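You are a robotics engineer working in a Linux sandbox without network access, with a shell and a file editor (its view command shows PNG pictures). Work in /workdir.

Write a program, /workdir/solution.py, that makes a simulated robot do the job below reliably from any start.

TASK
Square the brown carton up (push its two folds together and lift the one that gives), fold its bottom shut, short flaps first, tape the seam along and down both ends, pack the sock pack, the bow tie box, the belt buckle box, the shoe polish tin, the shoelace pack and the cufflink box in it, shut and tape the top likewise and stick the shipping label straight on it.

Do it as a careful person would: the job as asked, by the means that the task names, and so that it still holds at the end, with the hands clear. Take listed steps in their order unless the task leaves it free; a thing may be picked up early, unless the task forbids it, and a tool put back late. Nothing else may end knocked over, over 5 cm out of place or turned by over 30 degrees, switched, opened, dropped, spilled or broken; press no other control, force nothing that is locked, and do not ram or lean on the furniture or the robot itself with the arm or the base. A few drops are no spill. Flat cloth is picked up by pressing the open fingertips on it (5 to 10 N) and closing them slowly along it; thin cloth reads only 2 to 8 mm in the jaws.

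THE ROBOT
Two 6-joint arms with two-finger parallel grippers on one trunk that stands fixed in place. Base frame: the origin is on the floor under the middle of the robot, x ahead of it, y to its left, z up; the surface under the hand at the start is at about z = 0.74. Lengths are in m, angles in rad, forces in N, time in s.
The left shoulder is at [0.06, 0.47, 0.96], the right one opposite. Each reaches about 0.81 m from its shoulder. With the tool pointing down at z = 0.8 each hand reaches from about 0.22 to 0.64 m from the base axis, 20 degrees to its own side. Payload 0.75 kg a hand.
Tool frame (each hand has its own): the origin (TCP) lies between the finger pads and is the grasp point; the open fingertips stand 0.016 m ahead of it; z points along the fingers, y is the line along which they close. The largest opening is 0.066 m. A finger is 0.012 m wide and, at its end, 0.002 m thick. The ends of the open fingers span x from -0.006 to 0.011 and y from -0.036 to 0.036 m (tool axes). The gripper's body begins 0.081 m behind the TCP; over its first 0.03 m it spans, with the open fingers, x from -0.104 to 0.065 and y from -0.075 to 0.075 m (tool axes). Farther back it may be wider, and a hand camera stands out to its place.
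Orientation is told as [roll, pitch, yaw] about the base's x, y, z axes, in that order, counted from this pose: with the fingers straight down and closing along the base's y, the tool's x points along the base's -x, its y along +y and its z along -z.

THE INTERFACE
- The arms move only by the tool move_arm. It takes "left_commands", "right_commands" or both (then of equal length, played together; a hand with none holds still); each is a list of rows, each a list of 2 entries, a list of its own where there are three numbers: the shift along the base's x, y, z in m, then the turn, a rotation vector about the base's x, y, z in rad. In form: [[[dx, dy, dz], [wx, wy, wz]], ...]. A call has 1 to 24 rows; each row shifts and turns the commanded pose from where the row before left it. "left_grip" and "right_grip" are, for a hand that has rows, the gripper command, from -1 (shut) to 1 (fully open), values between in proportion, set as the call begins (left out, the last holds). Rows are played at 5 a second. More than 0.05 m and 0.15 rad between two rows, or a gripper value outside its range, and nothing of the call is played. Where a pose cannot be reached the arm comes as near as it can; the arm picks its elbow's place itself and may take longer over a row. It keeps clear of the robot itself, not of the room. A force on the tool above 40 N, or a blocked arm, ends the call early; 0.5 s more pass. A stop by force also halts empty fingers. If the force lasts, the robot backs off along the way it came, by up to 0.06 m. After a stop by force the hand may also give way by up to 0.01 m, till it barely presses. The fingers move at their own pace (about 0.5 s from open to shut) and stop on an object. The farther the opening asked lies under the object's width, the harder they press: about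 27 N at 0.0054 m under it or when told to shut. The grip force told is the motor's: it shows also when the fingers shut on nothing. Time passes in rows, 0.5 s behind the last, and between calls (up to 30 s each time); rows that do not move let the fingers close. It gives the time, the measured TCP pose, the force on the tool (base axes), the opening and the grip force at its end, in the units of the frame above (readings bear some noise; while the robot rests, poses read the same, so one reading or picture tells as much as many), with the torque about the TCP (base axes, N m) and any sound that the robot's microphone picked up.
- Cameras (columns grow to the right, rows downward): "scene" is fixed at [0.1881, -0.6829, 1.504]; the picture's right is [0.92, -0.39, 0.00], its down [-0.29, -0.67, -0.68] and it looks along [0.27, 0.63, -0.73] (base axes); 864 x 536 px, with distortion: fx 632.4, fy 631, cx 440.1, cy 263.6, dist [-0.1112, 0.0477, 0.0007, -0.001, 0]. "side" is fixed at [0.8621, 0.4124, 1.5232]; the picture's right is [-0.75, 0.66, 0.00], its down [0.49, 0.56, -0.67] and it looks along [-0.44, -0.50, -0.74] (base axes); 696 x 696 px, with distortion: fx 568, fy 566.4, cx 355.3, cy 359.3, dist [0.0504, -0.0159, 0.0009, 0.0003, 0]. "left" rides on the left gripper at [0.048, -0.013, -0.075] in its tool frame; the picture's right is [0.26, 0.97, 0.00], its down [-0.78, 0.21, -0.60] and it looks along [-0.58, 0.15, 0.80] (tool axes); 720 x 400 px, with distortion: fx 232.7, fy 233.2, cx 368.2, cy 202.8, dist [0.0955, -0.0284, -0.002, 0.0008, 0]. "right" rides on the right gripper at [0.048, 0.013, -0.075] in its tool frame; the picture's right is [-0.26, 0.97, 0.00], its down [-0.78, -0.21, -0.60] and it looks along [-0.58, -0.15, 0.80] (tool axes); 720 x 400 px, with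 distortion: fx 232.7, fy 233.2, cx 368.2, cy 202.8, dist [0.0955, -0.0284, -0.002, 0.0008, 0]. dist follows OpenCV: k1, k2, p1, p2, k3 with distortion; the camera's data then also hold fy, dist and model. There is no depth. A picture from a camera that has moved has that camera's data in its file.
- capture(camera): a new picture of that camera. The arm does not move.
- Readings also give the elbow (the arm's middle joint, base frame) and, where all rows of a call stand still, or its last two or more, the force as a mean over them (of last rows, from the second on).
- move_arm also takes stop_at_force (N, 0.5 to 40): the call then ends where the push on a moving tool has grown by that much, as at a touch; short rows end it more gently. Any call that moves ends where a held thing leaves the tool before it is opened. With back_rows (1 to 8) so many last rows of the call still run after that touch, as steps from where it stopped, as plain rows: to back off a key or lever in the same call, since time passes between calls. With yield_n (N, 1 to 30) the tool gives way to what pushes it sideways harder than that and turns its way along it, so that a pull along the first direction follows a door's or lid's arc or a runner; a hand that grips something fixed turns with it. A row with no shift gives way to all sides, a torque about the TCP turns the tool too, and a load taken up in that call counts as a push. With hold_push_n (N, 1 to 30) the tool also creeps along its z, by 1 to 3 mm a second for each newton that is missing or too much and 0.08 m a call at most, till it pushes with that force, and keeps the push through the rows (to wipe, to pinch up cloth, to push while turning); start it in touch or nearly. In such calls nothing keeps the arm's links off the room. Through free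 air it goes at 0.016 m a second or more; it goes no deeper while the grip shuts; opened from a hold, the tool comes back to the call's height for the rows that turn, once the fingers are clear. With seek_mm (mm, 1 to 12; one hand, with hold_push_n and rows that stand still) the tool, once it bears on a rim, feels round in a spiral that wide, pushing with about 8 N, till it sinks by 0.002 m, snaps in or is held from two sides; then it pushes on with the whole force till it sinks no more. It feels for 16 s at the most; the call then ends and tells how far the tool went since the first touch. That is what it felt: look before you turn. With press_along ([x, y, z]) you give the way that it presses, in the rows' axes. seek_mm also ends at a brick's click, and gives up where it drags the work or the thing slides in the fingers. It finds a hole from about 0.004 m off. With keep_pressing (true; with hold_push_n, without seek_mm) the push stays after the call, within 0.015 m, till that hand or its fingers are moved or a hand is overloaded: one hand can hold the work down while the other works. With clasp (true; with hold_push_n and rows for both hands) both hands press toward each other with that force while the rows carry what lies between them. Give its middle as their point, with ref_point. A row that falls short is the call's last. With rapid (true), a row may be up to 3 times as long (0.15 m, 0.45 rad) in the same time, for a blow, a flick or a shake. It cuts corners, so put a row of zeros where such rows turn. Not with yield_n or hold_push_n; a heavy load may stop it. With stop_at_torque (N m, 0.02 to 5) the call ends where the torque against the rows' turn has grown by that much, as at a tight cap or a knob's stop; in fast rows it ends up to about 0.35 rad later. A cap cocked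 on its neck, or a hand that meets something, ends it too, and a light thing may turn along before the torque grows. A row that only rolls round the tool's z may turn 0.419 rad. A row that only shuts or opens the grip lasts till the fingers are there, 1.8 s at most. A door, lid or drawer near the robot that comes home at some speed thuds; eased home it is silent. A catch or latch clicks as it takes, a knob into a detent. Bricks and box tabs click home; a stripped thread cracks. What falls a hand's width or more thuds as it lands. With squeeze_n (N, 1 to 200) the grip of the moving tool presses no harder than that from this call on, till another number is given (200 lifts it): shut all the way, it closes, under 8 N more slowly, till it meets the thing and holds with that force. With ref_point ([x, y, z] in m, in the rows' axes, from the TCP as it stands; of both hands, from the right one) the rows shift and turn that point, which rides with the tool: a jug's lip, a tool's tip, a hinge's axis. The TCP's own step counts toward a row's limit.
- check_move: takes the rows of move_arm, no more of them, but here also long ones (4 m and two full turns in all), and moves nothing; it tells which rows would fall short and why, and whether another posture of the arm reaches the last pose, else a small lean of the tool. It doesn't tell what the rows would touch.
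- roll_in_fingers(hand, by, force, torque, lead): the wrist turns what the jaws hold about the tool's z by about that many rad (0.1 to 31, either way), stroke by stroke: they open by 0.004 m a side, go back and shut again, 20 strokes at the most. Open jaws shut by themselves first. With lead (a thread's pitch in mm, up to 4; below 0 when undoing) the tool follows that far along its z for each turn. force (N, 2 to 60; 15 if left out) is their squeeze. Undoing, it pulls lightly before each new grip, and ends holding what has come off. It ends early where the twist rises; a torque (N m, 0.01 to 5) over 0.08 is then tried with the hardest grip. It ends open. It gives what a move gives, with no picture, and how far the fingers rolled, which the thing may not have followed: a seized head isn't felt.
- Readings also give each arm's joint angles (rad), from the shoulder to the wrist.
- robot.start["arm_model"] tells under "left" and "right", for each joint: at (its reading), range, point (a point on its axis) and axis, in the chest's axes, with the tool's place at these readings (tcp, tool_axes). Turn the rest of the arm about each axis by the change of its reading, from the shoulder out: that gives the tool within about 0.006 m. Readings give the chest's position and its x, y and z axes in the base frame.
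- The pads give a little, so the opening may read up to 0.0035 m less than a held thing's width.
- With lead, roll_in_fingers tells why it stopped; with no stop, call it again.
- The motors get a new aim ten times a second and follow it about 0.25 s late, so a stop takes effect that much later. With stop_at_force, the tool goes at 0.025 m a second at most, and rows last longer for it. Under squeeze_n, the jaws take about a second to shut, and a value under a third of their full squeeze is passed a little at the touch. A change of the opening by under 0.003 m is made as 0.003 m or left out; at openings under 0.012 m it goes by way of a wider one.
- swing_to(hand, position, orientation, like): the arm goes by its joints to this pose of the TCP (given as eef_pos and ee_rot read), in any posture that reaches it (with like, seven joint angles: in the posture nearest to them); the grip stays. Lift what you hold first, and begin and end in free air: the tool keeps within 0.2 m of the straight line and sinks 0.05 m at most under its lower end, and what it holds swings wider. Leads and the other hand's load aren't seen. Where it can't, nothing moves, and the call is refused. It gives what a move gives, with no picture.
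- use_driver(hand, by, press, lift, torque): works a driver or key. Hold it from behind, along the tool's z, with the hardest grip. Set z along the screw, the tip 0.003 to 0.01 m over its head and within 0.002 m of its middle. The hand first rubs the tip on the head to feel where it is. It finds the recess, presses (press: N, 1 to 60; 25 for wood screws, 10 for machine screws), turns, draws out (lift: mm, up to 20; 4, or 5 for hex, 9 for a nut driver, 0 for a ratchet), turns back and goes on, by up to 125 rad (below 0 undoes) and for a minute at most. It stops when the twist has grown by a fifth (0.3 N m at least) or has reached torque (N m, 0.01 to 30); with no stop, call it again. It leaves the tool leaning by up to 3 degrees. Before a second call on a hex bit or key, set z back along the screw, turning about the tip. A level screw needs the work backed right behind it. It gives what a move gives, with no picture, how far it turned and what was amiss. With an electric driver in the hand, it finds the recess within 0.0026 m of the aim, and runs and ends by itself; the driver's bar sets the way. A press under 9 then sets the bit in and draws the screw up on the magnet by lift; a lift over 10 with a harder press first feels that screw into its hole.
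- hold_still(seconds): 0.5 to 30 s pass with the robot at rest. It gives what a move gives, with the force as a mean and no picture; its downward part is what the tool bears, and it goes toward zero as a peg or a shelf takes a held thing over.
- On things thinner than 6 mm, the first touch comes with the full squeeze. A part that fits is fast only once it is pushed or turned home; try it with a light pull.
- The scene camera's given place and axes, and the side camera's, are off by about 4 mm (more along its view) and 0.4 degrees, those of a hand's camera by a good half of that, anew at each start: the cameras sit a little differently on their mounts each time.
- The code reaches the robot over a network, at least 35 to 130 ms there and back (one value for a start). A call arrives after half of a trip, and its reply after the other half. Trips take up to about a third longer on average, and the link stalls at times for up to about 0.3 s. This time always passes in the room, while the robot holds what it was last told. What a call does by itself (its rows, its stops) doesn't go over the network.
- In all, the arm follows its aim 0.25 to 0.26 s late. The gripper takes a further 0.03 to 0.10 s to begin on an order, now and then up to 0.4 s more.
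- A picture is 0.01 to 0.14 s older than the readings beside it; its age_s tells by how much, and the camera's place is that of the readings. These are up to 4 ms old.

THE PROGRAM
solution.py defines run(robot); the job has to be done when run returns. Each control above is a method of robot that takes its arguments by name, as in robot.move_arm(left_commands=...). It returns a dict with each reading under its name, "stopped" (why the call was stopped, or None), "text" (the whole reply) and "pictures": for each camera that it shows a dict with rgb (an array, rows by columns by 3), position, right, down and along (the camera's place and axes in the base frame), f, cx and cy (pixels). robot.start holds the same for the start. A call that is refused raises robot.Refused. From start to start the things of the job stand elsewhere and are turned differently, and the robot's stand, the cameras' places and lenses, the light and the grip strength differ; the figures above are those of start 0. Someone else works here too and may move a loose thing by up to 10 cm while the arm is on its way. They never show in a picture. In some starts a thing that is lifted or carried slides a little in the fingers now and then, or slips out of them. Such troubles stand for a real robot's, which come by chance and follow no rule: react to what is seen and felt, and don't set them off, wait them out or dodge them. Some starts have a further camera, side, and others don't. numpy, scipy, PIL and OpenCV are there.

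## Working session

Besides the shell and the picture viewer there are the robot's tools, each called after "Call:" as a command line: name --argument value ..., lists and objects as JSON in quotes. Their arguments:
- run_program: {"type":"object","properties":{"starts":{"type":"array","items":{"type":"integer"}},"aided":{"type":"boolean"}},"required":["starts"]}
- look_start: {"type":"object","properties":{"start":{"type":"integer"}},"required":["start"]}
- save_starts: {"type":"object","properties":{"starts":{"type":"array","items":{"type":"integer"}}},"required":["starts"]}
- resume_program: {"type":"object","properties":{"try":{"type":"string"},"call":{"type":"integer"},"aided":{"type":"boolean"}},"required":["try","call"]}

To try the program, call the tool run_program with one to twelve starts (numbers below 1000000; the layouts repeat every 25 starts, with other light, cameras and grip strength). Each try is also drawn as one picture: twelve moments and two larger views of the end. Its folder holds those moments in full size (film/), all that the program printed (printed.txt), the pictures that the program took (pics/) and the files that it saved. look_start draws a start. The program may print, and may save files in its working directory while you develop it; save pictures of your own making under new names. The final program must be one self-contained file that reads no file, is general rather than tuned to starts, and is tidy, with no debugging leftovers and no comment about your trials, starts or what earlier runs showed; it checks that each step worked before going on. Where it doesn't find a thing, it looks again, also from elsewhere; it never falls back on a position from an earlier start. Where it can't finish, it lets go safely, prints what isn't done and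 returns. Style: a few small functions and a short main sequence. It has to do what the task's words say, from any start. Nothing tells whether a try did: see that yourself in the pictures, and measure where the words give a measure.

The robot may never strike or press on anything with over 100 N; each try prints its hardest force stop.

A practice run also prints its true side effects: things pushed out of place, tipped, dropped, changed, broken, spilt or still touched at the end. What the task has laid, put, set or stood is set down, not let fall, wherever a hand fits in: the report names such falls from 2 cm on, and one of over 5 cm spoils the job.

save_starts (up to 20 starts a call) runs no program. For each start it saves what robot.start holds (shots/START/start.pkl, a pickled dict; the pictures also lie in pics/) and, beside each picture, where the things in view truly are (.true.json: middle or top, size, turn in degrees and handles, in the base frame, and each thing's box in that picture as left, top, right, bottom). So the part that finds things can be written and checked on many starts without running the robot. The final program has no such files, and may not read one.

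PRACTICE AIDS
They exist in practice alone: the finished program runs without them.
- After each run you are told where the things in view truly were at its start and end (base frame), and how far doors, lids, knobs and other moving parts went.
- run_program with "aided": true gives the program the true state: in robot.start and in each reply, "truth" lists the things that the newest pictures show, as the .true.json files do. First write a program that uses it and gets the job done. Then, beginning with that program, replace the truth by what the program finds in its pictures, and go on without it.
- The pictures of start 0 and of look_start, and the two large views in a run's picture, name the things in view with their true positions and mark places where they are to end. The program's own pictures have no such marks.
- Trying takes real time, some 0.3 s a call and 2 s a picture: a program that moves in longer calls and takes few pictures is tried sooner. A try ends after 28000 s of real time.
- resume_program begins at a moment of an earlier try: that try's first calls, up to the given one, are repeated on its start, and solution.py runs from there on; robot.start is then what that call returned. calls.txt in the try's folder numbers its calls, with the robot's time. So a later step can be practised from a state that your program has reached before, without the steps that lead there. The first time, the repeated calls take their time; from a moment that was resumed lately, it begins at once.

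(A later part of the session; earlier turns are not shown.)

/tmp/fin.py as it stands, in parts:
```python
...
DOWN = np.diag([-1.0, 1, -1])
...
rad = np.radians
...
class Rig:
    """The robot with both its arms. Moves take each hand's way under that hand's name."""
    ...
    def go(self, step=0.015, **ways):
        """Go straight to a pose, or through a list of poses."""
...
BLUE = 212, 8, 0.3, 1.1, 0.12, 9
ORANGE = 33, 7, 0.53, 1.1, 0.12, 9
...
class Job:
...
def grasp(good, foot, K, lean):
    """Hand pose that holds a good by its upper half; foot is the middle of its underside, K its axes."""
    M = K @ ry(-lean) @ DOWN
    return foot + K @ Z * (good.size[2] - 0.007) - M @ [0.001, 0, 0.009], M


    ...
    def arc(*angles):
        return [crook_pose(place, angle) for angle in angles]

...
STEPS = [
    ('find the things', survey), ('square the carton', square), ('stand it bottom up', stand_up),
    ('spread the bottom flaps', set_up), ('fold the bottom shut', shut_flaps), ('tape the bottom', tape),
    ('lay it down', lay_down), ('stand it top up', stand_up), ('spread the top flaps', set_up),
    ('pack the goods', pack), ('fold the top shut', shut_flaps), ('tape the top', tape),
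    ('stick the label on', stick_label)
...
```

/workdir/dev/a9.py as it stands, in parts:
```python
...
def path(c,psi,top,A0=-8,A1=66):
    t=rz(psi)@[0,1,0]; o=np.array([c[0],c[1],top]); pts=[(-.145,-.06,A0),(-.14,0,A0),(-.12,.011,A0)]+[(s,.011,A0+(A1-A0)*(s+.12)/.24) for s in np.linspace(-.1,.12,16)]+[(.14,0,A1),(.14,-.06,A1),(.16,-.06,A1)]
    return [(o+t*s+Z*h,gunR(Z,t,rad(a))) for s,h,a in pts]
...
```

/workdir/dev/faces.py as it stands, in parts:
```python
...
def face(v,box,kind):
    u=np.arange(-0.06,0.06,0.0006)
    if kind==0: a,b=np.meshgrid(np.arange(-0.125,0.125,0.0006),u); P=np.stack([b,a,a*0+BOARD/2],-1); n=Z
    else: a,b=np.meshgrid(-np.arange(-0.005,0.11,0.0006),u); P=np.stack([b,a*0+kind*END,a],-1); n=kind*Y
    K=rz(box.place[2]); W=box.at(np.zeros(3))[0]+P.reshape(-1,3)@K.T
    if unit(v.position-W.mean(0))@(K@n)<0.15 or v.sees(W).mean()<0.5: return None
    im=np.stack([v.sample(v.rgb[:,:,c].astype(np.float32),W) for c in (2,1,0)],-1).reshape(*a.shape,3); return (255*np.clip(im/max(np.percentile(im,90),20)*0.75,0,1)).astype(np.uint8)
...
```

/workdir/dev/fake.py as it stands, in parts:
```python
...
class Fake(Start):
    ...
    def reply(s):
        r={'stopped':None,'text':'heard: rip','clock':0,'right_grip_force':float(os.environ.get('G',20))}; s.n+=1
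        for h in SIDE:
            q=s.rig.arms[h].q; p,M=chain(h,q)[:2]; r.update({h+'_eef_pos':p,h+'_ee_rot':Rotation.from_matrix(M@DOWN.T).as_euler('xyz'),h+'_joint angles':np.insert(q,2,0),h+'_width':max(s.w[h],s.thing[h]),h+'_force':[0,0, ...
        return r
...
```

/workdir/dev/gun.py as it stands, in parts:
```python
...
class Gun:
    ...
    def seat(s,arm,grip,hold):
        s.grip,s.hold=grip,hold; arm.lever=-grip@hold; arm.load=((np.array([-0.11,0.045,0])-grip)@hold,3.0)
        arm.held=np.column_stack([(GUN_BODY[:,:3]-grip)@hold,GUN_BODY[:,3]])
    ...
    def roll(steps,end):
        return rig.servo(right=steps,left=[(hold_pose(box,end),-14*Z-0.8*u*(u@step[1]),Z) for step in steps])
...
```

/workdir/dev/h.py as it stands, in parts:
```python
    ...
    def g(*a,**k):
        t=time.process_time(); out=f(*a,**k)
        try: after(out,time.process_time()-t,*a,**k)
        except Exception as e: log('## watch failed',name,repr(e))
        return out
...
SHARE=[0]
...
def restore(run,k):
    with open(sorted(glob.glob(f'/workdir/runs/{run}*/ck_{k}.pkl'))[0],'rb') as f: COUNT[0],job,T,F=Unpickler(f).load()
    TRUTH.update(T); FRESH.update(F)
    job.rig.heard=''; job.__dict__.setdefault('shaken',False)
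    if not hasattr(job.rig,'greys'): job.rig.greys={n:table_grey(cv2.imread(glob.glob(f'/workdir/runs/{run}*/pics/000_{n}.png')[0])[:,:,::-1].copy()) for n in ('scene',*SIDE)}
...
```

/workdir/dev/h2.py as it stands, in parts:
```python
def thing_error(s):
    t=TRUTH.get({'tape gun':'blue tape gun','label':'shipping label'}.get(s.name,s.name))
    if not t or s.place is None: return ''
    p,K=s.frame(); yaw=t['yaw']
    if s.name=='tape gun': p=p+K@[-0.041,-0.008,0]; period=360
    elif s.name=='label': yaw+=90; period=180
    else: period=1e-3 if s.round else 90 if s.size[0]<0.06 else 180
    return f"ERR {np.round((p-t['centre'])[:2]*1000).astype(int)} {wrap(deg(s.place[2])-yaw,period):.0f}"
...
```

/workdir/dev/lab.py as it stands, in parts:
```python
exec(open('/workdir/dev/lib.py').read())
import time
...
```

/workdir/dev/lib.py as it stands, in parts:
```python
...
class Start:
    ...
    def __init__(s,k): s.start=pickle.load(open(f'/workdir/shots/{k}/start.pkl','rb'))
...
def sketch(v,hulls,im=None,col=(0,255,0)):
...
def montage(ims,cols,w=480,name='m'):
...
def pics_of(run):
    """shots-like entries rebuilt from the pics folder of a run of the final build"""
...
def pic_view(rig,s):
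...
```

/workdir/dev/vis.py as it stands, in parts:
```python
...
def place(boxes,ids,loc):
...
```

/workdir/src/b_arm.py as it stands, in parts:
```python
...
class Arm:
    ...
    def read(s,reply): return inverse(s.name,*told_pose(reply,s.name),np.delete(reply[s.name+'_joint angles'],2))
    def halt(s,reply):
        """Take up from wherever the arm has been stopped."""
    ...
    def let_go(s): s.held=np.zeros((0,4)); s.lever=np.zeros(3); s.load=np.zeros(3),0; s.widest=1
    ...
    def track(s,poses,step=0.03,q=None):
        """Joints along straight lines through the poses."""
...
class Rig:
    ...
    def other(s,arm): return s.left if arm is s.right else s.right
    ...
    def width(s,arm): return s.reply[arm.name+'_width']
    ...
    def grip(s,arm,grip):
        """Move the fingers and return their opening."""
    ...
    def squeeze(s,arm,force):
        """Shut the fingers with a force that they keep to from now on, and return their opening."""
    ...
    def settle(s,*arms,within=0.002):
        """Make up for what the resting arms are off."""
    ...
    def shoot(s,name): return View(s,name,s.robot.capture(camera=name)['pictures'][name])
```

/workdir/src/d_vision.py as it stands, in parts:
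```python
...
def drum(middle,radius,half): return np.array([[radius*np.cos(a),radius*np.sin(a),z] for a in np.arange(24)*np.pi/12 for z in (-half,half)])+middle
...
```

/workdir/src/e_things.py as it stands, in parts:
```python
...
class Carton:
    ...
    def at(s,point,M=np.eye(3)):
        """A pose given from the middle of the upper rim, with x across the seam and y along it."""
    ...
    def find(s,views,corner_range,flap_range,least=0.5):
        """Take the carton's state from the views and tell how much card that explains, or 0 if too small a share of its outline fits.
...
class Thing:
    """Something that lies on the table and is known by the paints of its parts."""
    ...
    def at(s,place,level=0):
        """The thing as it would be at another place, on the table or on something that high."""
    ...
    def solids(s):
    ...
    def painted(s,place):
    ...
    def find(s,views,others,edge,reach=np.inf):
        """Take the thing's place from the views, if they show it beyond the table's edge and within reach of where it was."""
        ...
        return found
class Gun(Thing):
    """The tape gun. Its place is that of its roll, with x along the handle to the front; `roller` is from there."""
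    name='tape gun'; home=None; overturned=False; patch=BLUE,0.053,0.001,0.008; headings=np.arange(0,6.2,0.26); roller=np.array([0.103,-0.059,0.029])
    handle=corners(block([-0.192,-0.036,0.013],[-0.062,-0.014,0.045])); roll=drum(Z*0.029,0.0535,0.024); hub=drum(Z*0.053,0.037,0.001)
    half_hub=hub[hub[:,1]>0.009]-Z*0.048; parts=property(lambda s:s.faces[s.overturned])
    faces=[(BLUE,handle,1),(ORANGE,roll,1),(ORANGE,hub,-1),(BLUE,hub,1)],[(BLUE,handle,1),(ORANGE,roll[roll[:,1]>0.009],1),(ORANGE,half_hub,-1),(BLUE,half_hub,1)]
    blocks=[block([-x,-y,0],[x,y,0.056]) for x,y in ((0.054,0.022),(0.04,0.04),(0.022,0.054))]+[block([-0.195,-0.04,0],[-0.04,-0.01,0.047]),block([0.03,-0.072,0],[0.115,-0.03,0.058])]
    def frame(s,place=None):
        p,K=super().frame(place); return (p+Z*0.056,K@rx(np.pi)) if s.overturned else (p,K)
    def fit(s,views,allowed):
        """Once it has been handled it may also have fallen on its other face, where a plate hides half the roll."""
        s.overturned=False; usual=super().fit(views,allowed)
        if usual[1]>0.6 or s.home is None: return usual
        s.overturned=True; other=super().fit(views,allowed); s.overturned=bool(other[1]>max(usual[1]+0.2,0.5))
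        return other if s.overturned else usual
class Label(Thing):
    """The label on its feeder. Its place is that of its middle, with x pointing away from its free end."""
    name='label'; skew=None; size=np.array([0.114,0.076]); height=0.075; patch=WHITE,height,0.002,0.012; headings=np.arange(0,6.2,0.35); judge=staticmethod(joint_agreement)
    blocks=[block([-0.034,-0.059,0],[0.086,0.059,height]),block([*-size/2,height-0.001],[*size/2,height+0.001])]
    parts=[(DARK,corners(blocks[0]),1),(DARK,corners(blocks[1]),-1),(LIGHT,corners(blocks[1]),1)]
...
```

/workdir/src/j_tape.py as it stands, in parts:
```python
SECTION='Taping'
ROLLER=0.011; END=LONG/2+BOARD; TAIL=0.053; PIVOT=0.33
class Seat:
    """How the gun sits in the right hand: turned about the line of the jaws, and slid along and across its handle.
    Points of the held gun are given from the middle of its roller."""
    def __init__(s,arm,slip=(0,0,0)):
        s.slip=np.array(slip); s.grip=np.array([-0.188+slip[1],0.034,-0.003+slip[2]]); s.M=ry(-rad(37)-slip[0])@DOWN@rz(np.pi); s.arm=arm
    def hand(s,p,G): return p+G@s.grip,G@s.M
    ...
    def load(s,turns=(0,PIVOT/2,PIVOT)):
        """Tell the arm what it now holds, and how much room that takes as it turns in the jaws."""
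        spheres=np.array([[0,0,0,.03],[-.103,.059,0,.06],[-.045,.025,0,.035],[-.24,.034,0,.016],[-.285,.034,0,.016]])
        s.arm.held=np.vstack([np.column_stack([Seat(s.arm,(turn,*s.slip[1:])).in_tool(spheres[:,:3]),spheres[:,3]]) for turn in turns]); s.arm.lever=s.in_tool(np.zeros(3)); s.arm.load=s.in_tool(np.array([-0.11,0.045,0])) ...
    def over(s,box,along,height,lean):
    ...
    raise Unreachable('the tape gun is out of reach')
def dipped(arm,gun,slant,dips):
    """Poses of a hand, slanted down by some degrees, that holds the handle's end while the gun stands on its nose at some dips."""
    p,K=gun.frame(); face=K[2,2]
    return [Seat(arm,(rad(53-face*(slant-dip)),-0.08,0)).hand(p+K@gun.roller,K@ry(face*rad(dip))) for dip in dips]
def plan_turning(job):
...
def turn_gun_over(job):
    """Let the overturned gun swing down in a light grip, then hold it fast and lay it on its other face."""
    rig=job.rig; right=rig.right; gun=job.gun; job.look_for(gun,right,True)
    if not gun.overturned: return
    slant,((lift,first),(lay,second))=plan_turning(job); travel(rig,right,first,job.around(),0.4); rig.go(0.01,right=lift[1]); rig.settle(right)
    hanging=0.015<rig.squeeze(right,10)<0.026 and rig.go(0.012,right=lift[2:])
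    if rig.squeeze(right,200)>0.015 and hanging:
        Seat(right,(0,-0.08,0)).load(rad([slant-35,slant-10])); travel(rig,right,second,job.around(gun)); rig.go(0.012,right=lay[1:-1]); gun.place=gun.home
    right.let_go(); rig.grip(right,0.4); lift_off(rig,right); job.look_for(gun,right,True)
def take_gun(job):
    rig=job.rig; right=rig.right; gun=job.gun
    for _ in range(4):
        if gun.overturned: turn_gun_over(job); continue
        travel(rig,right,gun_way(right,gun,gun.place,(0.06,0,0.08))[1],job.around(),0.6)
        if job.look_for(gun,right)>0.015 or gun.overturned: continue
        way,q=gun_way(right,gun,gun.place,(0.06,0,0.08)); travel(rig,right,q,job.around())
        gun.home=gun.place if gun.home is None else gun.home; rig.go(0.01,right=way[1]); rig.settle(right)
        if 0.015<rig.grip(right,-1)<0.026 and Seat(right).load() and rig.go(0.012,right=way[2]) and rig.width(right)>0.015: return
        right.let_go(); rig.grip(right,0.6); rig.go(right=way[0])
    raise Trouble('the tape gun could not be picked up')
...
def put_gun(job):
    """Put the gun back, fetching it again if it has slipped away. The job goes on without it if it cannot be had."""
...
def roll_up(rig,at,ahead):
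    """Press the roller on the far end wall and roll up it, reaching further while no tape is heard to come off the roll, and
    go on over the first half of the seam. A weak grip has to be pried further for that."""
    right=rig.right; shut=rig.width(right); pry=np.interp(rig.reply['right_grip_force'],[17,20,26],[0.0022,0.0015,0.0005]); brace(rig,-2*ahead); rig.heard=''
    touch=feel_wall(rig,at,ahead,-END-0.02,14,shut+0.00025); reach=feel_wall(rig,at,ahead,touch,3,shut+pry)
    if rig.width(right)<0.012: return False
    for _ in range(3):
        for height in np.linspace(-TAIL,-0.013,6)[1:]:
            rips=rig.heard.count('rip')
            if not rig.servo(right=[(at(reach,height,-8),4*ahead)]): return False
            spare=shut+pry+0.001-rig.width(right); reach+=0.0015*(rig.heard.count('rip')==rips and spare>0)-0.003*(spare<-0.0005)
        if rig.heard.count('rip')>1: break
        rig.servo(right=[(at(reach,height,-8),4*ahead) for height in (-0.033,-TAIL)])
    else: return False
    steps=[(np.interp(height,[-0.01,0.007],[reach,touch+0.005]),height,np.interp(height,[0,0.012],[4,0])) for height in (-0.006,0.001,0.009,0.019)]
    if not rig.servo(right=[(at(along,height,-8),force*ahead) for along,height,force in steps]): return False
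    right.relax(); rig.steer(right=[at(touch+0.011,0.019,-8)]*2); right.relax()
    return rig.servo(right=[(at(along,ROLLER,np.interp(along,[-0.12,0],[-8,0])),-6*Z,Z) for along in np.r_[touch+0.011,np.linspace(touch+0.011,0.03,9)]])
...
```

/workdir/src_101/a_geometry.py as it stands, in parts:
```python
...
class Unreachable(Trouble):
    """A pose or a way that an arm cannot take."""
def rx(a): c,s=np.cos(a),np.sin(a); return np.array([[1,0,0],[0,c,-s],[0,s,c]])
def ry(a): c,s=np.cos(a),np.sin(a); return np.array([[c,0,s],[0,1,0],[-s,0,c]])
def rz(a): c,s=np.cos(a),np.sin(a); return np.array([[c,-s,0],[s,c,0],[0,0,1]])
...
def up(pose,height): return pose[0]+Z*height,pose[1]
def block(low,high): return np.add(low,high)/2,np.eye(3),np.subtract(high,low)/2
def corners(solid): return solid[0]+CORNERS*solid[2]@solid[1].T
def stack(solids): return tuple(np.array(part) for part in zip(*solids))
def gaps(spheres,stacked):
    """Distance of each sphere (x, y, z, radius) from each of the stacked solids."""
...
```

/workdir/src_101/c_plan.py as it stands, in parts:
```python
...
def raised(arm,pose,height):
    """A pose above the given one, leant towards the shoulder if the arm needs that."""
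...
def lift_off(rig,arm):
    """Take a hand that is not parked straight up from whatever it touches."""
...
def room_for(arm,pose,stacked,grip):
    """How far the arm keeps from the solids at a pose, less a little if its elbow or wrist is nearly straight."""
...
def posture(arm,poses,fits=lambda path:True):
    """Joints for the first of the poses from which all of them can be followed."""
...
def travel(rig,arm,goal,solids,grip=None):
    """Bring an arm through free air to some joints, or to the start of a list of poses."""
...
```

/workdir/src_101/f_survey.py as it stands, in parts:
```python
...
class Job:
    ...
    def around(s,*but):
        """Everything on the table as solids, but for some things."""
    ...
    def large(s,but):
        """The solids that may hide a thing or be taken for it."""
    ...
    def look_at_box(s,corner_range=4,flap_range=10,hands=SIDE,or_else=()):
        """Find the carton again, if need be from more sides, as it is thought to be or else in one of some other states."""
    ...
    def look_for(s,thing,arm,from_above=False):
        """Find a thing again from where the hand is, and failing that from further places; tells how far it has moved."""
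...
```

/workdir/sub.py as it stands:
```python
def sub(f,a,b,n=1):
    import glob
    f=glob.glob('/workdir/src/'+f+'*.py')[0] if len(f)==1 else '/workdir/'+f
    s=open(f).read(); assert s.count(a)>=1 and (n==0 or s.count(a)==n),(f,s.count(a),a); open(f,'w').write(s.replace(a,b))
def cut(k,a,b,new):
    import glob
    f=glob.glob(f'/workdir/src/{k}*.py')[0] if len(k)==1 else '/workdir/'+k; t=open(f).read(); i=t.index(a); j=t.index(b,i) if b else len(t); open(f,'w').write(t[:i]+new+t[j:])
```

View /workdir/v/m.png

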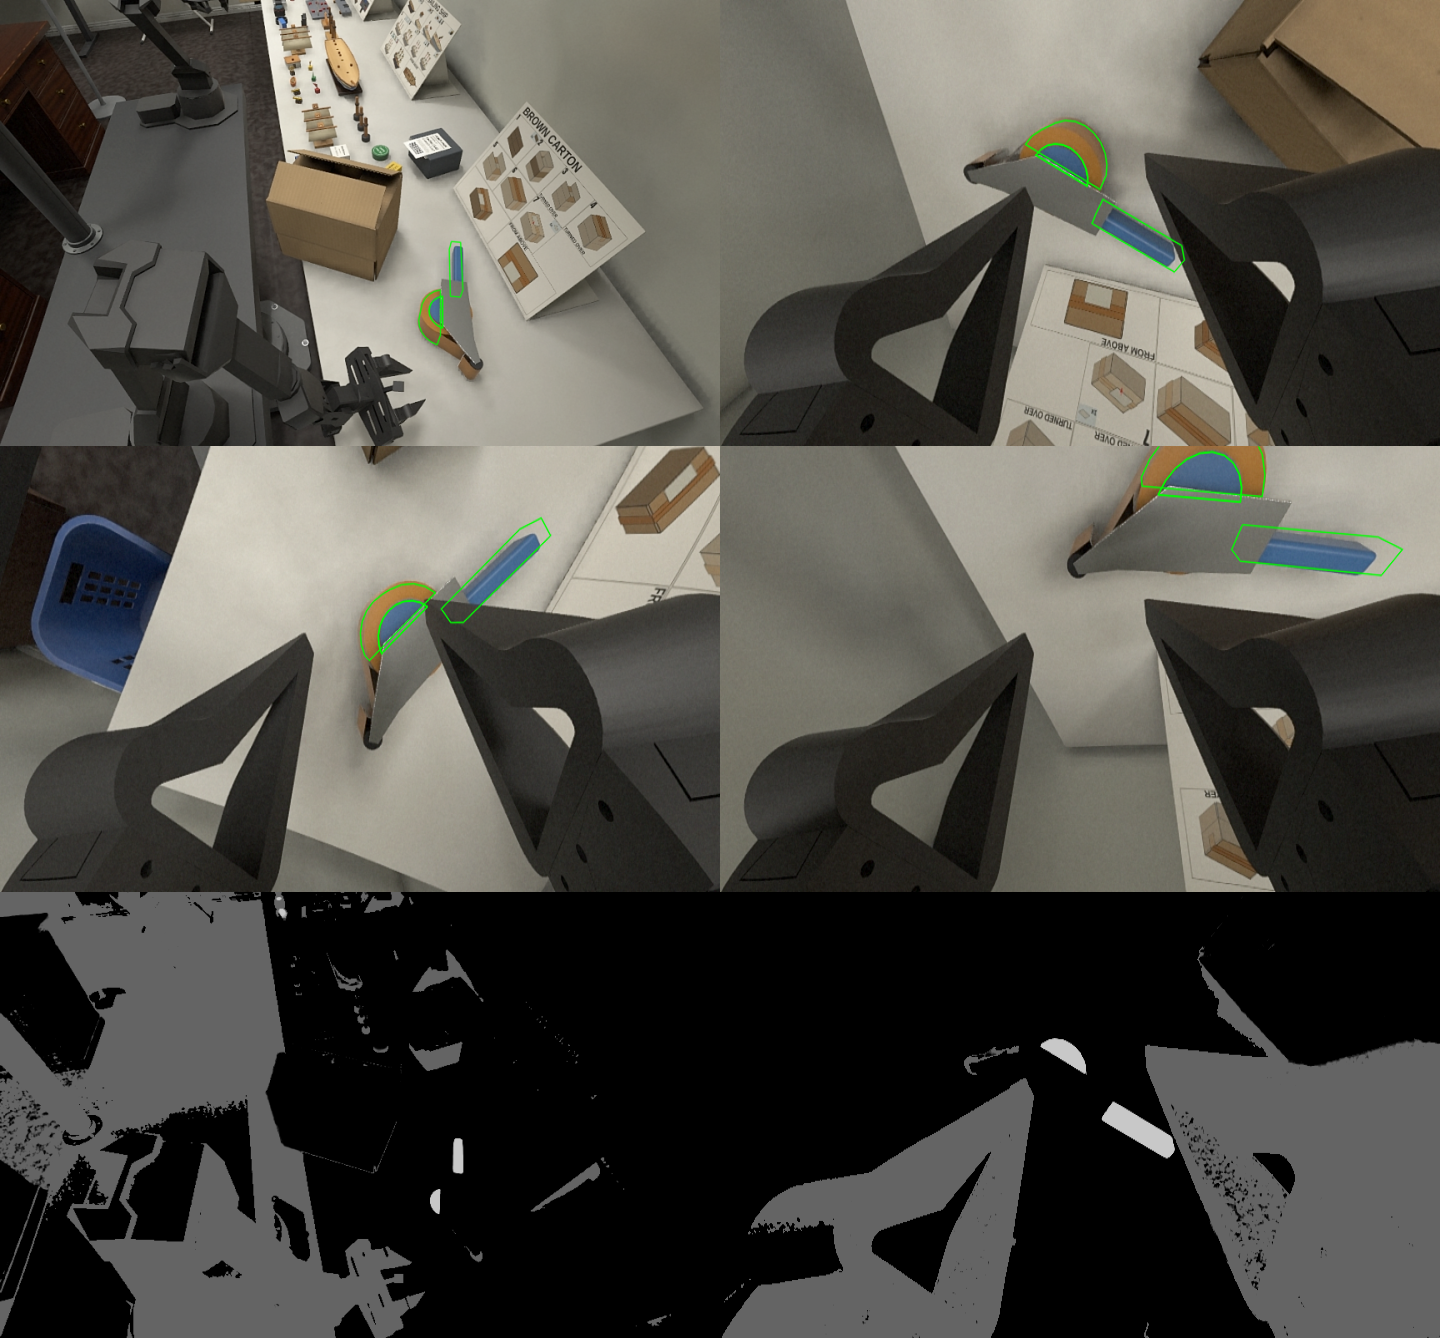

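```bash
cd /workdir && python3 - <<'E'
exec(open('/workdir/sub.py').read())
cut('e','''class Gun(Thing):''','''class Label(Thing):''','''class Gun(Thing):
    """The tape gun. Its place is that of its roll, with x along the handle to the front; `roller` is from there. Where it has
    fallen on its other face, a plate hides much of it, and its place is that of the half of the roll's hub that shows."""
    name='tape gun'; home=None; overturned=False; headings=np.arange(0,6.2,0.26); roller=np.array([0.103,-0.059,0.029])
    handle=corners(block([-0.192,-0.036,0.013],[-0.062,-0.014,0.045])); roll=drum(Z*0.029,0.0535,0.024); hub=drum(Z*0.053,0.037,0.001)
    handle_end=corners(block([-0.18,-0.035,0.016],[-0.084,-0.015,0.042])); half_roll=roll[roll[:,1]>0.009]; half_hub=hub[hub[:,1]>0.009]-Z*0.048
    faces=[[(BLUE,a,1),(ORANGE,b,1),(ORANGE,c,-1),(BLUE,c,1)] for a,b,c in ((handle,roll,hub),(handle_end,half_roll,half_hub))]
    parts=property(lambda s:s.faces[s.overturned]); patch=property(lambda s:(BLUE,0.053,0.0005 if s.overturned else 0.001,0.008))
    blocks=[block([-x,-y,0],[x,y,0.056]) for x,y in ((0.054,0.022),(0.04,0.04),(0.022,0.054))]+[block([-0.195,-0.04,0],[-0.04,-0.01,0.047]),block([0.03,-0.072,0],[0.115,-0.03,0.058])]
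    def frame(s,place=None):
        p,K=super().frame(place); return (p+K@[0,0.022,0.056],K@rx(np.pi)) if s.overturned else (p,K)
    def fit(s,views,allowed):
        s.overturned=False; usual=super().fit(views,allowed)
        if usual[1]>0.6 or s.home is None: return usual
        s.overturned=True; other=super().fit(views,allowed); s.overturned=bool(other[1]>max(usual[1]+0.2,0.5))
        return other if s.overturned else usual
''')
sub('j',"-0.08,0)).hand","-0.065,0)).hand")
sub('j',"Seat(right,(0,-0.08,0))","Seat(right,(0,-0.065,0))")
E
cat > /tmp/g231e.py <<'E'
exec(open('/workdir/dev/lib.py').read())
import time
S=pics_of('101_start231'); job=restore('x231',5); rig=job.rig; g=job.gun
V=lambda *n:[pic_view(rig,s) for s in S if s[0] in n]
for n in ((501,502),(501,502,505,507),(501,502,505,507,509,511),(502,509,511),(502,521,524)):
    g.place=g.home; t=time.time(); W=V(*n); ok=g.find(W,job.large(g),job.edge,1); print(n,ok,g.overturned,SHARE[0],g.place,time.time()-t); g.overturned=False; print('   usual',Thing.fit(g,W,lambda xy:xy[0]>0.29)); g.overturned=True
ims=[sketch(v,[h for _,hs,_ in g.painted(g.place) for h in hs]) for v in V(509,521)]
u=Gun().at(g.home); ims+=[sketch(v,[h for _,hs,_ in u.painted(u.place) for h in hs]) for v in V(434,435)]; montage(ims,2,720)
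right=rig.right; stacked=stack(job.around(g))
for slant in (50,70,90):
    grasp,*arc=dipped(right,job.gun,slant,(0,20,40)); lift=[up(grasp,0.06),grasp,*arc,raised(right,arc[-1],0.14)]
    lay=dipped(right,Gun().at(job.gun.home),140-slant,(55,40,25,10,0)); lay=[up(lay[0],0.06),*lay,up(lay[-1],0.06)]
    print(slant,'room',room_for(right,grasp,stacked,0.4),grasp[0],grasp[1][:,2])
    for way in (lift,lay):
        try: q=posture(right,way,lambda path:path[:,4].min()>0.16); print(np.round(np.array([q]+right.track(way[1:],0.2,q)),2)[::2])
        except Unreachable as e: print(e)
E
python3 /tmp/g231e.py
```

```text
(501, 502) False False 0.4566503 [ 0.507 -0.453  0.122] 0.8307735919952393
   usual (array([  2.736,   0.943, -15.304]), np.float32(0.0))
(501, 502, 505, 507) True True 0.50054073 [ 0.531 -0.34   4.336] 1.6471097469329834
   usual (array([2.253, 0.215, 3.312]), np.float32(0.0))
(501, 502, 505, 507, 509, 511) True True 0.54010725 [ 0.531 -0.341  4.338] 2.70280122756958
   usual (array([ 0.627, -0.26 ,  3.08 ]), np.float32(-0.76736784))
(502, 509, 511) True True 0.5647814 [ 0.531 -0.342  4.336] 1.2758939266204834
   usual (array([ 0.551, -0.35 ,  3.994]), np.float32(-0.22690323))
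(502, 521, 524) False False 0.4505229 [ 0.507 -0.453  0.122] 1.2013733386993408
   usual (array([ 0.119, -0.676,  0.58 ]), np.float32(0.0))
50 room 0.0051933178634360755 [ 0.353 -0.424  0.77 ] [ 0.638  0.078 -0.766]
the right hand cannot reach [ 0.35 -0.42  0.83]
the right hand cannot reach [ 0.47 -0.48  1.03]
70 room 0.002 [ 0.353 -0.424  0.77 ] [ 0.339  0.042 -0.94 ]
the right hand cannot reach [ 0.35 -0.42  0.83]
the right hand cannot reach [ 0.47 -0.48  1.03]
90 room 0.011286372659942232 [ 0.353 -0.424  0.77 ] [ 0. -0. -1.]
[[ 0.16  0.11  2.3   0.02  0.69  0.08]
 [ 0.16  0.08  2.22  0.02  0.8   0.08]
 [ 0.16 -0.03  1.57  0.02  1.56  0.07]]
the right hand cannot reach [ 0.36 -0.5   0.79]
```

```bash
cd /workdir && python3 - <<'E'
exec(open('/workdir/sub.py').read())
sub('e',"bool(other[1]>max(usual[1]+0.2,0.5))","bool(other[1]>max(usual[1],0.1)+0.2)")
cut('j','''def dipped(''','''def take_gun(job):''','''def dipped(arm,gun,slant,spin,dips):
    """Poses of a hand, slanted down by some degrees, that holds the handle's end while the gun stands on its nose at some dips."""
    p,K=gun.frame(); face=K[2,2]; seats=[Seat(arm,(rad(53-face*(slant-dip)),HANDLE_END,0),spin) for dip in dips]
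    return [seat.hand(p+K@gun.roller,K@ry(face*rad(dip))) for seat,dip in zip(seats,dips)]
def plan_turning(job):
    """A grasp (slant, spin), with the ways and their first joints that lift the overturned gun and lay it about in its place."""
    right=job.rig.right; gun=job.gun; stacked=stack(job.around(gun))
    def room(grip): return room_for(right,dipped(right,gun,*grip,[0])[0],stacked,0.4)
    for slant,spin in sorted(((slant,spin) for spin in (0,np.pi) for slant in (70,50,90)),key=room,reverse=True):
        grasp,*arc=dipped(right,gun,slant,spin,(0,20,40)); lift=[up(grasp,0.06),grasp,*arc,raised(right,arc[-1],0.14)]
        for turn in (0,-0.4,0.4) if room((slant,spin))>-0.01 else ():
            lay=dipped(right,Gun().at(gun.home+Z*turn),140-slant,spin,(55,40,25,10,0)); ways=lift,[up(lay[0],0.06),*lay,up(lay[-1],0.06)]
            with contextlib.suppress(Unreachable): return slant,spin,[(way,posture(right,way,lambda path:path[:,4].min()>0.16)) for way in ways]
    raise Unreachable('the overturned tape gun is out of reach')
def turn_gun_over(job):
    """Let the overturned gun swing down in a light grip, then hold it fast and lay it on its other face."""
    rig=job.rig; right=rig.right; gun=job.gun; job.look_for(gun,right,True)
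    if not gun.overturned: return
    slant,spin,((lift,first),(lay,second))=plan_turning(job); travel(rig,right,first,job.around(),0.4); rig.go(0.01,right=lift[1]); rig.settle(right)
    hanging=0.015<rig.squeeze(right,10)<0.026 and rig.go(0.012,right=lift[2:])
    if rig.squeeze(right,200)>0.015 and hanging:
        Seat(right,(0,HANDLE_END,0),spin).load(rad([slant-35,slant-10])); travel(rig,right,second,job.around(gun)); rig.go(0.012,right=lay[1:-1]); gun.place=gun.home
    right.let_go(); rig.grip(right,0.4); lift_off(rig,right); job.look_for(gun,right,True)
''')
sub('j','PIVOT=0.33','PIVOT=0.33; HANDLE_END=-0.065')
sub('j','def __init__(s,arm,slip=(0,0,0)):','def __init__(s,arm,slip=(0,0,0),spin=np.pi):')
sub('j','@DOWN@rz(np.pi); s.arm=arm','@DOWN@rz(spin); s.arm=arm; s.spin=spin')
sub('j','Seat(s.arm,(turn,*s.slip[1:]))','Seat(s.arm,(turn,*s.slip[1:]),s.spin)')
E
cat > /tmp/g231f.py <<'E'
exec(open('/workdir/dev/lib.py').read())
import time
job=restore('x231',5); rig=job.rig; g=job.gun; g.overturned=True; g.place=np.array([0.531,-0.341,4.338])
t=time.time(); slant,spin,ways=plan_turning(job); print(slant,spin,time.time()-t)
for way,q in ways: print(np.round(np.array([q]+rig.right.track(way[1:],0.2,q)),2))
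for x in (0.35,0.45,0.55,0.62):
  for y in (-0.35,-0.5,-0.62):
    row=''
    for h in range(0,360,30):
        g.place=np.array([x,y,rad(h)]); P=np.vstack([corners(b) for b in g.solids()])
        if P[:,0].min()<0.2 or P[:,0].max()>0.72 or gaps(np.column_stack([P,np.zeros(len(P))]),stack(job.around(g))).min()<0: row+='   . '; continue
        try: row+=' %3d%d'%plan_turning(job)[:2]
        except Unreachable: row+='   X '
    print(x,y,row)
E
python3 /tmp/g231f.py; grep -h "tape gun True" runs/09[1-9]*/log.txt | awk '{print $6}' | sort | uniq -c | tr '\n' ' '
```

```text
      1 0.51       1 0.59       3 0.60       1 0.63       6 0.64       7 0.65      14 0.66      13 0.67      20 0.68      24 0.69      28 0.70      16 0.71      21 0.72      16 0.73       6 0.74       7 0.75       5 0.76       4 0.78       2 0.79       4 0.80       4 0.81       1 0.83       1 0.84 Traceback (most recent call last):
  File "/tmp/g231f.py", line 4, in <module>
    t=time.time(); slant,spin,ways=plan_turning(job); print(slant,spin,time.time()-t)
                                   ~~~~~~~~~~~~^^^^^
  File "/workdir/src/j_tape.py", line 47, in plan_turning
    raise Unreachable('the overturned tape gun is out of reach')
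Unreachable: the overturned tape gun is out of reach
```

View /workdir/v/m.png

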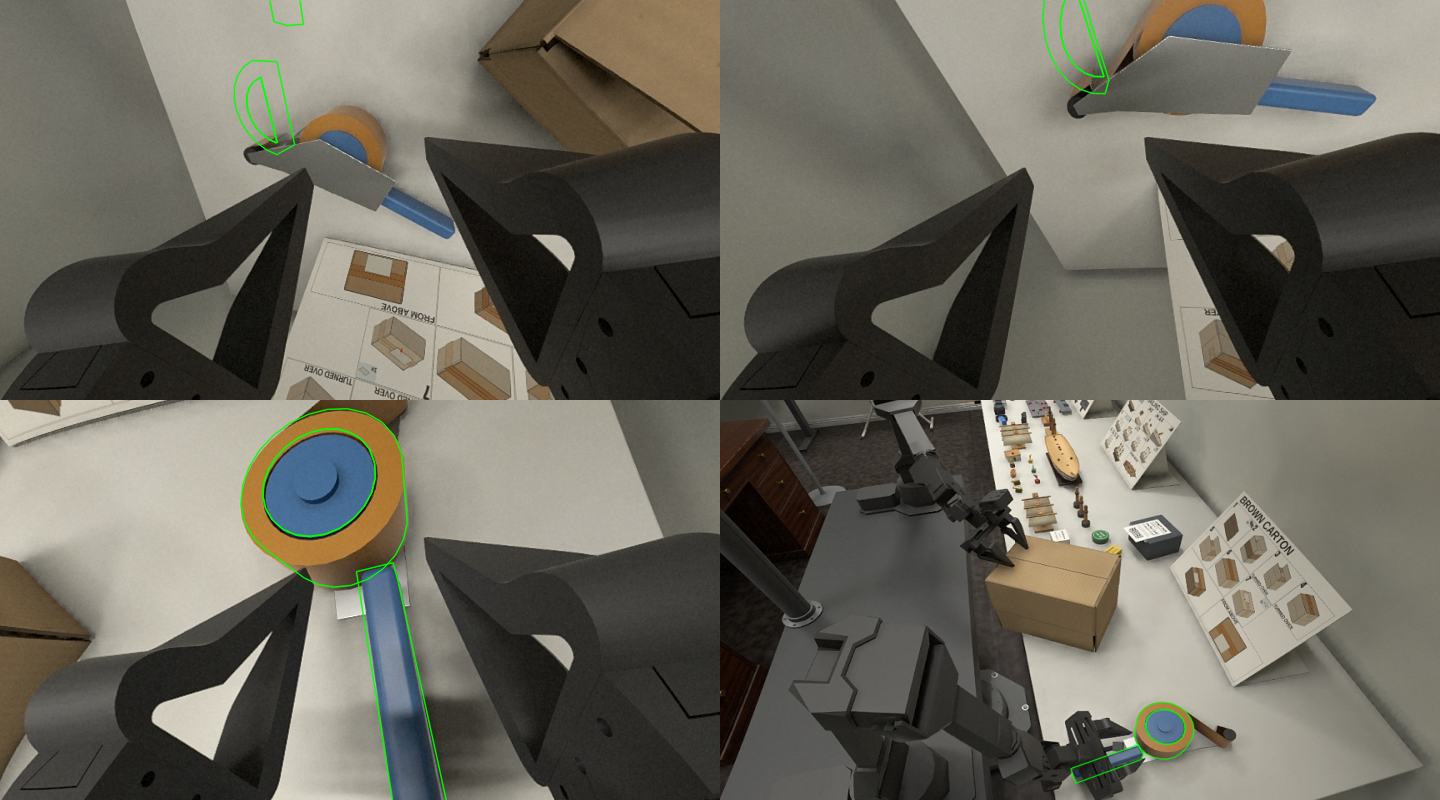

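```bash
cd /workdir && python3 - <<'E'
exec(open('/workdir/sub.py').read())
cut('j','''def plan_turning(''','''def take_gun(job):''','''def plan_turning(job):
    """A grasp (slant, spin), with the ways and their first joints that lift the overturned gun and lay it about in its place."""
    right=job.rig.right; gun=job.gun; stacked=stack(job.around())
    def room(grip): return room_for(right,dipped(right,gun,*grip,[0])[0],stacked,0.6)
    for slant,spin in sorted(((slant,spin) for spin in (0,np.pi) for slant in (80,65,95,50,110,120)),key=room,reverse=True):
        grasp,half=dipped(right,gun,slant,spin,(0,30)); lift=[up(grasp,0.06),grasp,half,raised(right,half,0.18)]
        for turn in (0,-0.4,0.4) if room((slant,spin))>-0.01 else ():
            there=Gun().at(gun.home+Z*turn); arc=dipped(right,there,75,spin,(55,40,25,10,0))
            lay=[up(dipped(right,there,120,spin,[0])[0],0.31),up(arc[0],0.05),*arc]
            with contextlib.suppress(Unreachable): return slant,spin,[(way,posture(right,way,lambda path:path[:,4].min()>0.16)) for way in (lift,lay)]
    raise Unreachable('the overturned tape gun is out of reach')
def turn_gun_over(job):
    """Let the overturned gun hang in a light grip, then hold it fast, swing its nose out the other way and lay it down."""
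    rig=job.rig; right=rig.right; gun=job.gun; job.look_for(gun,right,True)
    if not gun.overturned: return
    slant,spin,((lift,first),(lay,second))=plan_turning(job); travel(rig,right,first,job.around(),0.6); rig.go(0.01,right=lift[1]); rig.settle(right)
    hanging=0.015<rig.squeeze(right,10)<0.026 and rig.go(0.012,right=lift[2:])
    if rig.squeeze(right,200)>0.015 and hanging:
        Seat(right,(0,HANDLE_END,0),spin).load(rad([slant-15,45])); travel(rig,right,second,job.around(gun))
        rig.squeeze(right,10); rig.squeeze(right,200); rig.go(0.012,right=lay[1:]); gun.place=gun.home
    right.let_go(); rig.grip(right,0.6); lift_off(rig,right); job.look_for(gun,right,True)
''')
E
python3 /tmp/g231f.py
```

```text
110 3.141592653589793 0.03923845291137695
[[0.33 0.95 0.84 0.31 1.09 2.22]
 [0.33 1.05 0.87 0.33 0.97 2.18]
 [0.29 0.78 0.96 0.32 1.16 2.19]
 [0.28 0.66 0.99 0.33 1.15 2.18]
 [0.28 0.57 0.97 0.34 1.16 2.18]
 [0.28 0.51 0.9  0.34 1.19 2.19]]
[[-0.07  0.17  1.39 -0.29  1.97  2.52]
 [-0.07  0.16  1.4  -0.22  1.89  2.54]
 [-0.08  0.15  1.41 -0.17  1.81  2.55]
 [-0.09  0.13  1.44 -0.11  1.72  2.56]
 [-0.1   0.11  1.47 -0.05  1.62  2.56]
 [-0.11  0.1   1.51  0.    1.52  2.55]
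 [-0.12  0.08  1.55  0.06  1.42  2.54]
 [-0.13  0.07  1.6   0.12  1.3   2.52]
 [-0.14  0.05  1.65  0.19  1.19  2.48]
 [-0.14  0.09  1.78  0.2   1.03  2.45]
 [-0.22  0.03  2.01  0.25  0.87  2.31]
 [-0.3   0.07  2.19  0.31  0.68  2.16]
 [-0.35  0.21  2.29  0.44  0.47  1.96]
 [-0.36  0.35  2.31  0.61  0.33  1.77]]
0.35 -0.35    .    .    .  1100  800  950  650  650 1100   X  1200   . 
0.35 -0.5    .    .    .   800  950  950  650  500  500  653  500   . 
0.35 -0.62    .    .    .   950  950  950  650  500  500  500  503   . 
0.45 -0.35  1100 1103 1100 1100 1100  950  950  950  950   X    X    X 
0.45 -0.5  1103 1100 1100 1100  950  950  950  800  650  650  500  500
0.45 -0.62  1100 1100 1100 1100 1100 1100  950  950  650  500  500  500
0.55 -0.35  1100 1100 1100 1100 1100 1100   .    .  1200 1100 1103 1103
0.55 -0.5  1103   .  1100 1100 1100 1100   .    .  1100  800  653  500
0.55 -0.62    .  1100 1100 1100 1100 1200   .    .  1200  500   .   503
0.62 -0.35    .  1100 1100 1100 1100   .    .    .    .    X    .    . 
0.62 -0.5    .  1100 1100 1100   .    .    .    .    .    X    .    . 
0.62 -0.62    .  1100 1100 1100 1200   .    .    .    .    X    .    . 
```

```bash
cd /workdir && cat > /tmp/exp231.py <<'E'
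_tape=tape
def first_tape(job):
    rig=job.rig; rig.reply=rig.robot.start
    for arm in rig.arms.values(): arm.halt(rig.reply); arm.grip=rig.width(arm)/0.033-1
    rig.right.grip=0.6; job.gun.place=job.gun.home; job.look_for(job.gun,rig.right); log('## over',job.gun.overturned); put_gun(job)
    for n in ('scene','right'): rig.shoot(n)
    log('## true',TRUTH.get('blue tape gun')); job.look_at_box(2,50)
STEPS[5]=('x',first_tape); STEPS[6]=('y',tape)
_squeeze=Rig.squeeze
def _sq(s,arm,force):
    w=_squeeze(s,arm,force); s.shoot('scene'); log('## squeeze',force,w,s.reply['right_grip_force'],{k:v for k,v in TRUTH.get('blue tape gun',{}).items() if k in('centre','yaw','tilt')}); return w
Rig.squeeze=_sq
E
SNAP=turn_gun_over EXP=/tmp/exp231.py ./mk 7 x231 5 && echo ok
```

```text
ok
```

Call:
resume_program --try "101_start231" --call 461 --aided true

```text
start 231: the program ran to its end; ended at 1650 s after 380 calls; force stops 1, the hardest at 40 N; side effects: none; picture: runs/104_start231/film.png
truly, at the start (base frame, m): brown carton middle [0.386, -0.121, 0.742], turned -79.0 degrees; sock pack middle [0.336, 0.082, 0.759], turned 123.0 degrees; brown carton inside top [0.34, -0.13, 0.828], turned -79.0 degrees; bow tie box middle [0.462, 0.098, 0.753], turned -94.0 degrees; belt buckle box middle [0.444, 0.243, 0.752], turned -89.0 degrees; shoe polish tin middle [0.564, 0.219, 0.751], turned -71.0 degrees; shoelace pack middle [0.567, 0.129, 0.75], turned 35.0 degrees; cufflink box middle [0.336, 0.225, 0.755], turned -75.0 degrees; shipping label middle [0.681, 0.146, 0.815], turned -80.0 degrees; brown carton left bottom flap middle [0.288, -0.104, 0.749], turned to 0.0 degrees (shut 90.0, open 0.0); brown carton front bottom flap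 middle [0.291, -0.14, 0.742], turned to 0.0 degrees (shut 90.0, open 0.0); small sail middle [0.405, 0.331, 0.779], turned -90.0 degrees; brown carton left wall middle [0.379, -0.087, 0.749], turned to 2.0 degrees (shut 90.0, open 0.0); small sail middle [0.405, 0.386, 0.779], turned -90.0 degrees; brown carton back bottom flap middle [0.324, -0.306, 0.752], turned to 0.0 degrees (shut 90.0, open 0.0); brown carton left top flap middle [0.47, -0.069, 0.749], turned to 0.0 degrees (shut 90.0, open 0.0)
truly, at the end (base frame, m): brown carton middle [0.327, -0.138, 0.879], turned -34.0 degrees; sock pack middle [0.313, 0.145, 0.759], turned 178.0 degrees; brown carton inside top [0.375, -0.066, 0.926], turned -34.0 degrees; bow tie box middle [0.456, 0.135, 0.753], turned -15.0 degrees; belt buckle box middle [0.444, 0.243, 0.752], turned -89.0 degrees; shoe polish tin middle [0.564, 0.219, 0.751], turned -71.0 degrees; shoelace pack middle [0.567, 0.129, 0.75], turned 35.0 degrees; cufflink box middle [0.336, 0.225, 0.755], turned -75.0 degrees; shipping label middle [0.681, 0.146, 0.815], turned -80.0 degrees; lifeboat middle [0.355, 0.715, 0.748], turned -100.0 degrees; ship cabin middle [0.37, 0.865, 0.759], turned -82.0 degrees; model cannon middle [0.356, 0.582, 0.751], turned -115.0 degrees; large sail middle [0.405, 0.981, 0.784], turned -90.0 degrees
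truly, parts that move: brown carton left bottom flap turns from 90 (shut) to 0 (open) degrees: 0 at the start, 0 to 97 on the way, 96.5 at the end; brown carton front bottom flap turns from 90 (shut) to 0 (open) degrees: 0 at the start, 0 to 90.6 on the way, 90.5 at the end; brown carton left wall turns from 90 (shut) to 0 (open) degrees: 2 at the start, 2 to 89.7 on the way, 89.5 at the end; brown carton back bottom flap turns from 90 (shut) to 0 (open) degrees: 0 at the start, 0 to 90.6 on the way, 90.5 at the end; brown carton left top flap turns from 90 (shut) to 0 (open) degrees: 0 at the start, 0 to 0 on the way, -0 at the end; brown carton right bottom flap turns from 90 (shut) to 0 (open) degrees: 95.4 at the start, 95.2 to 95.6 on the way, 95.4 at the end; brown carton back wall turns from 90 (shut) to 0 (open) degrees: 90.3 at the start, 90.3 to 90.6 on the way, 90.5 at the end; brown carton right wall turns from 90 (shut) to 0 (open) degrees: 89.7 at the start, 89.5 to 89.7 on the way, 89.5 at the end
done 6
```

```bash
cd /workdir && cp final_101.py solution.py; grep -E '^##|!!' runs/104_start231/log.txt | cut -c1-220 | head -60; ls runs/104_start231/pics | grep scene.png | head -40 | tr '\n' ' '
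```

```text
## STEP 5 x at call 461 0s
## 463 tape gun True 0.45 0.7s [ 0.533 -0.339  4.341] ERR [4 5] 2
## over True
## 470 tape gun True 0.48 1.2s [ 0.531 -0.341  4.339] ERR [2 3] 2
## squeeze 10 0.0222 9.0 {'centre': [0.571, -0.317, 0.767], 'yaw': -112.0, 'tilt': 176}
## squeeze 200 0.0216 32.3 {'centre': [0.633, -0.241, 0.93], 'yaw': -5.0, 'tilt': 86}
## squeeze 10 0.0219 10.9 {'centre': [0.385, -0.529, 0.937], 'yaw': 26.0, 'tilt': 82}
## squeeze 200 0.0216 32.7 {'centre': [0.384, -0.529, 0.936], 'yaw': 26.0, 'tilt': 82}
## 501 tape gun True 0.52 1.1s [ 0.519 -0.449  0.549] ERR [-6 -5] 1
## 505 tape gun True 0.73 0.5s [ 0.52  -0.448  0.549] ERR [-5 -4] 1
## 517 tape gun True 0.71 0.6s [ 0.506 -0.45   0.146] ERR [-6 -4] 1
## true {'name': 'blue tape gun', 'centre': [0.473, -0.46, 0.769], 'size': [0.307, 0.125, 0.058], 'yaw': 7.0, 'tilt': 0, 'foot_top_z': [0.74, 0.798], 'handles': [[0.382, -0.489, 0.769]]}
## 535 box 138067 U 0.79 2s [ 0.38  -0.076] 56.5 c90 [55 90 54 90] ERR [-1 -2  0] 0.5 | ([0.334, -0.147, 0.879], -34.0, 90) wall 90 bot 54 97 54 95 top 2 0 . 1
## STEP 6 y at call 535 76s
## 543 hold_down True 0s
## 546 box 116835 U 0.73 2s [ 0.379 -0.079] 57.0 c90 [90 90 90 90] ERR [-1 -4  0] 1.0 | ([0.333, -0.148, 0.879], -34.0, 90) wall 90 bot 91 97 90 95 top 2 0 0 1
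## 546 moved False
## 550 tape gun True 0.70 0.6s [ 0.506 -0.45   0.145] ERR [-6 -4] 1
## 560 seat [ 0.088 -0.002  0.001] 0.56
## 569 feel_wall -0.12349999999999997 0s
## 569 feel_wall -0.12349999999999997 0s
## 590 roll_up True 0s
   !! 605 ['stopped in row 1 (left hand): the force on the tool passed its limit at 40 N (the readings are from after the stop); the commanded pose is now the measured one']
## 605 hold_down True 0s
   !! 618 ['heard: snap']
## 618 roll_down True 1s
## 634 tape gun True 0.72 0.6s [ 0.511 -0.451  0.169] ERR [-6 -4] 2
## 649 box 120486 U 0.79 2s [ 0.422 -0.099] 59.6 c90 [89 91 87 90] ERR [ 1 -1  0] 0.6 | ([0.377, -0.172, 0.879], -31.0, 90) wall 90 bot 90 97 90 95 top 1 -0 . 1
## 654 tape_gaps 6 0s
## 659 tape_gaps 3 0s
## 664 tape_gaps 3 0s
## 670 tape_gaps 3 0s
## 675 tape_gaps 3 0s
## 684 box 187452 U 0.85 2s [ 0.42 -0.1 ] 59.2 c90 [89 91 87 90] ERR [-1 -3  0] 0.2 | ([0.377, -0.172, 0.879], -31.0, 90) wall 90 bot 90 97 90 95 top 1 -0 -0 1
## 684 moved False
## 710 box 131213 U 0.82 3s [ 0.382 -0.074] 54.7 c89 [88 90 86 90] ERR [-1 -2  0] -0.3 | ([0.331, -0.142, 0.879], -35.0, 90) wall 90 bot 90 97 90 95 top 1 -0 -0 1
## 719 hold_down True 0s
## 722 box 116115 U 0.79 2s [ 0.379 -0.076] 56.7 c89 [90 90 90 90] ERR [-2 -2  0] 1.7 | ([0.332, -0.146, 0.879], -35.0, 90) wall 90 bot 90 97 90 95 top 1 -0 -0 1
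## 722 moved False
## 727 tape gun True 0.70 0.6s [ 0.511 -0.451  0.171] ERR [-5 -4] 2
## 740 seat [ 0.107 -0.006  0.002] 0.57
## 748 feel_wall -0.12749999999999997 0s
## 749 feel_wall -0.12349999999999997 0s
   !! 765 ['heard: snap, rip']
## 770 roll_up True 0s
## 787 hold_down True 0s
## 799 roll_down True 1s
   !! 801 ['heard: snap']
## 815 tape gun True 0.71 0.7s [ 0.516 -0.451  0.15 ] ERR [-5 -4] 2
## 830 box 133893 U 0.79 4s [ 0.374 -0.068] 56.3 c90 [88 91 91 90] ERR [-1 -2  0] 0.3 | ([0.327, -0.138, 0.879], -34.0, 90) wall 90 bot 90 96 90 95 top 0 -0 . 1
## 836 tape_gaps 3 0s
## 841 tape_gaps 0 0s
## END at call 841 447s
515_scene.png 522_scene.png 526_scene.png 528_scene.png 530_scene.png 533_scene.png 535_scene.png 539_scene.png 541_scene.png 544_scene.png 546_scene.png 548_scene.png 553_scene.png 557_scene.png 569_scene.png 570_scene.png 587_scene.png 596_scene.png 602_scene.png 611_scene.png 687_scene.png 702_scene.png 703_scene.png 736_scene.png 764_scene.png 774_scene.png 781_scene.png 793_scene.png 870_scene.png 885_scene.png 886_scene.png 
```

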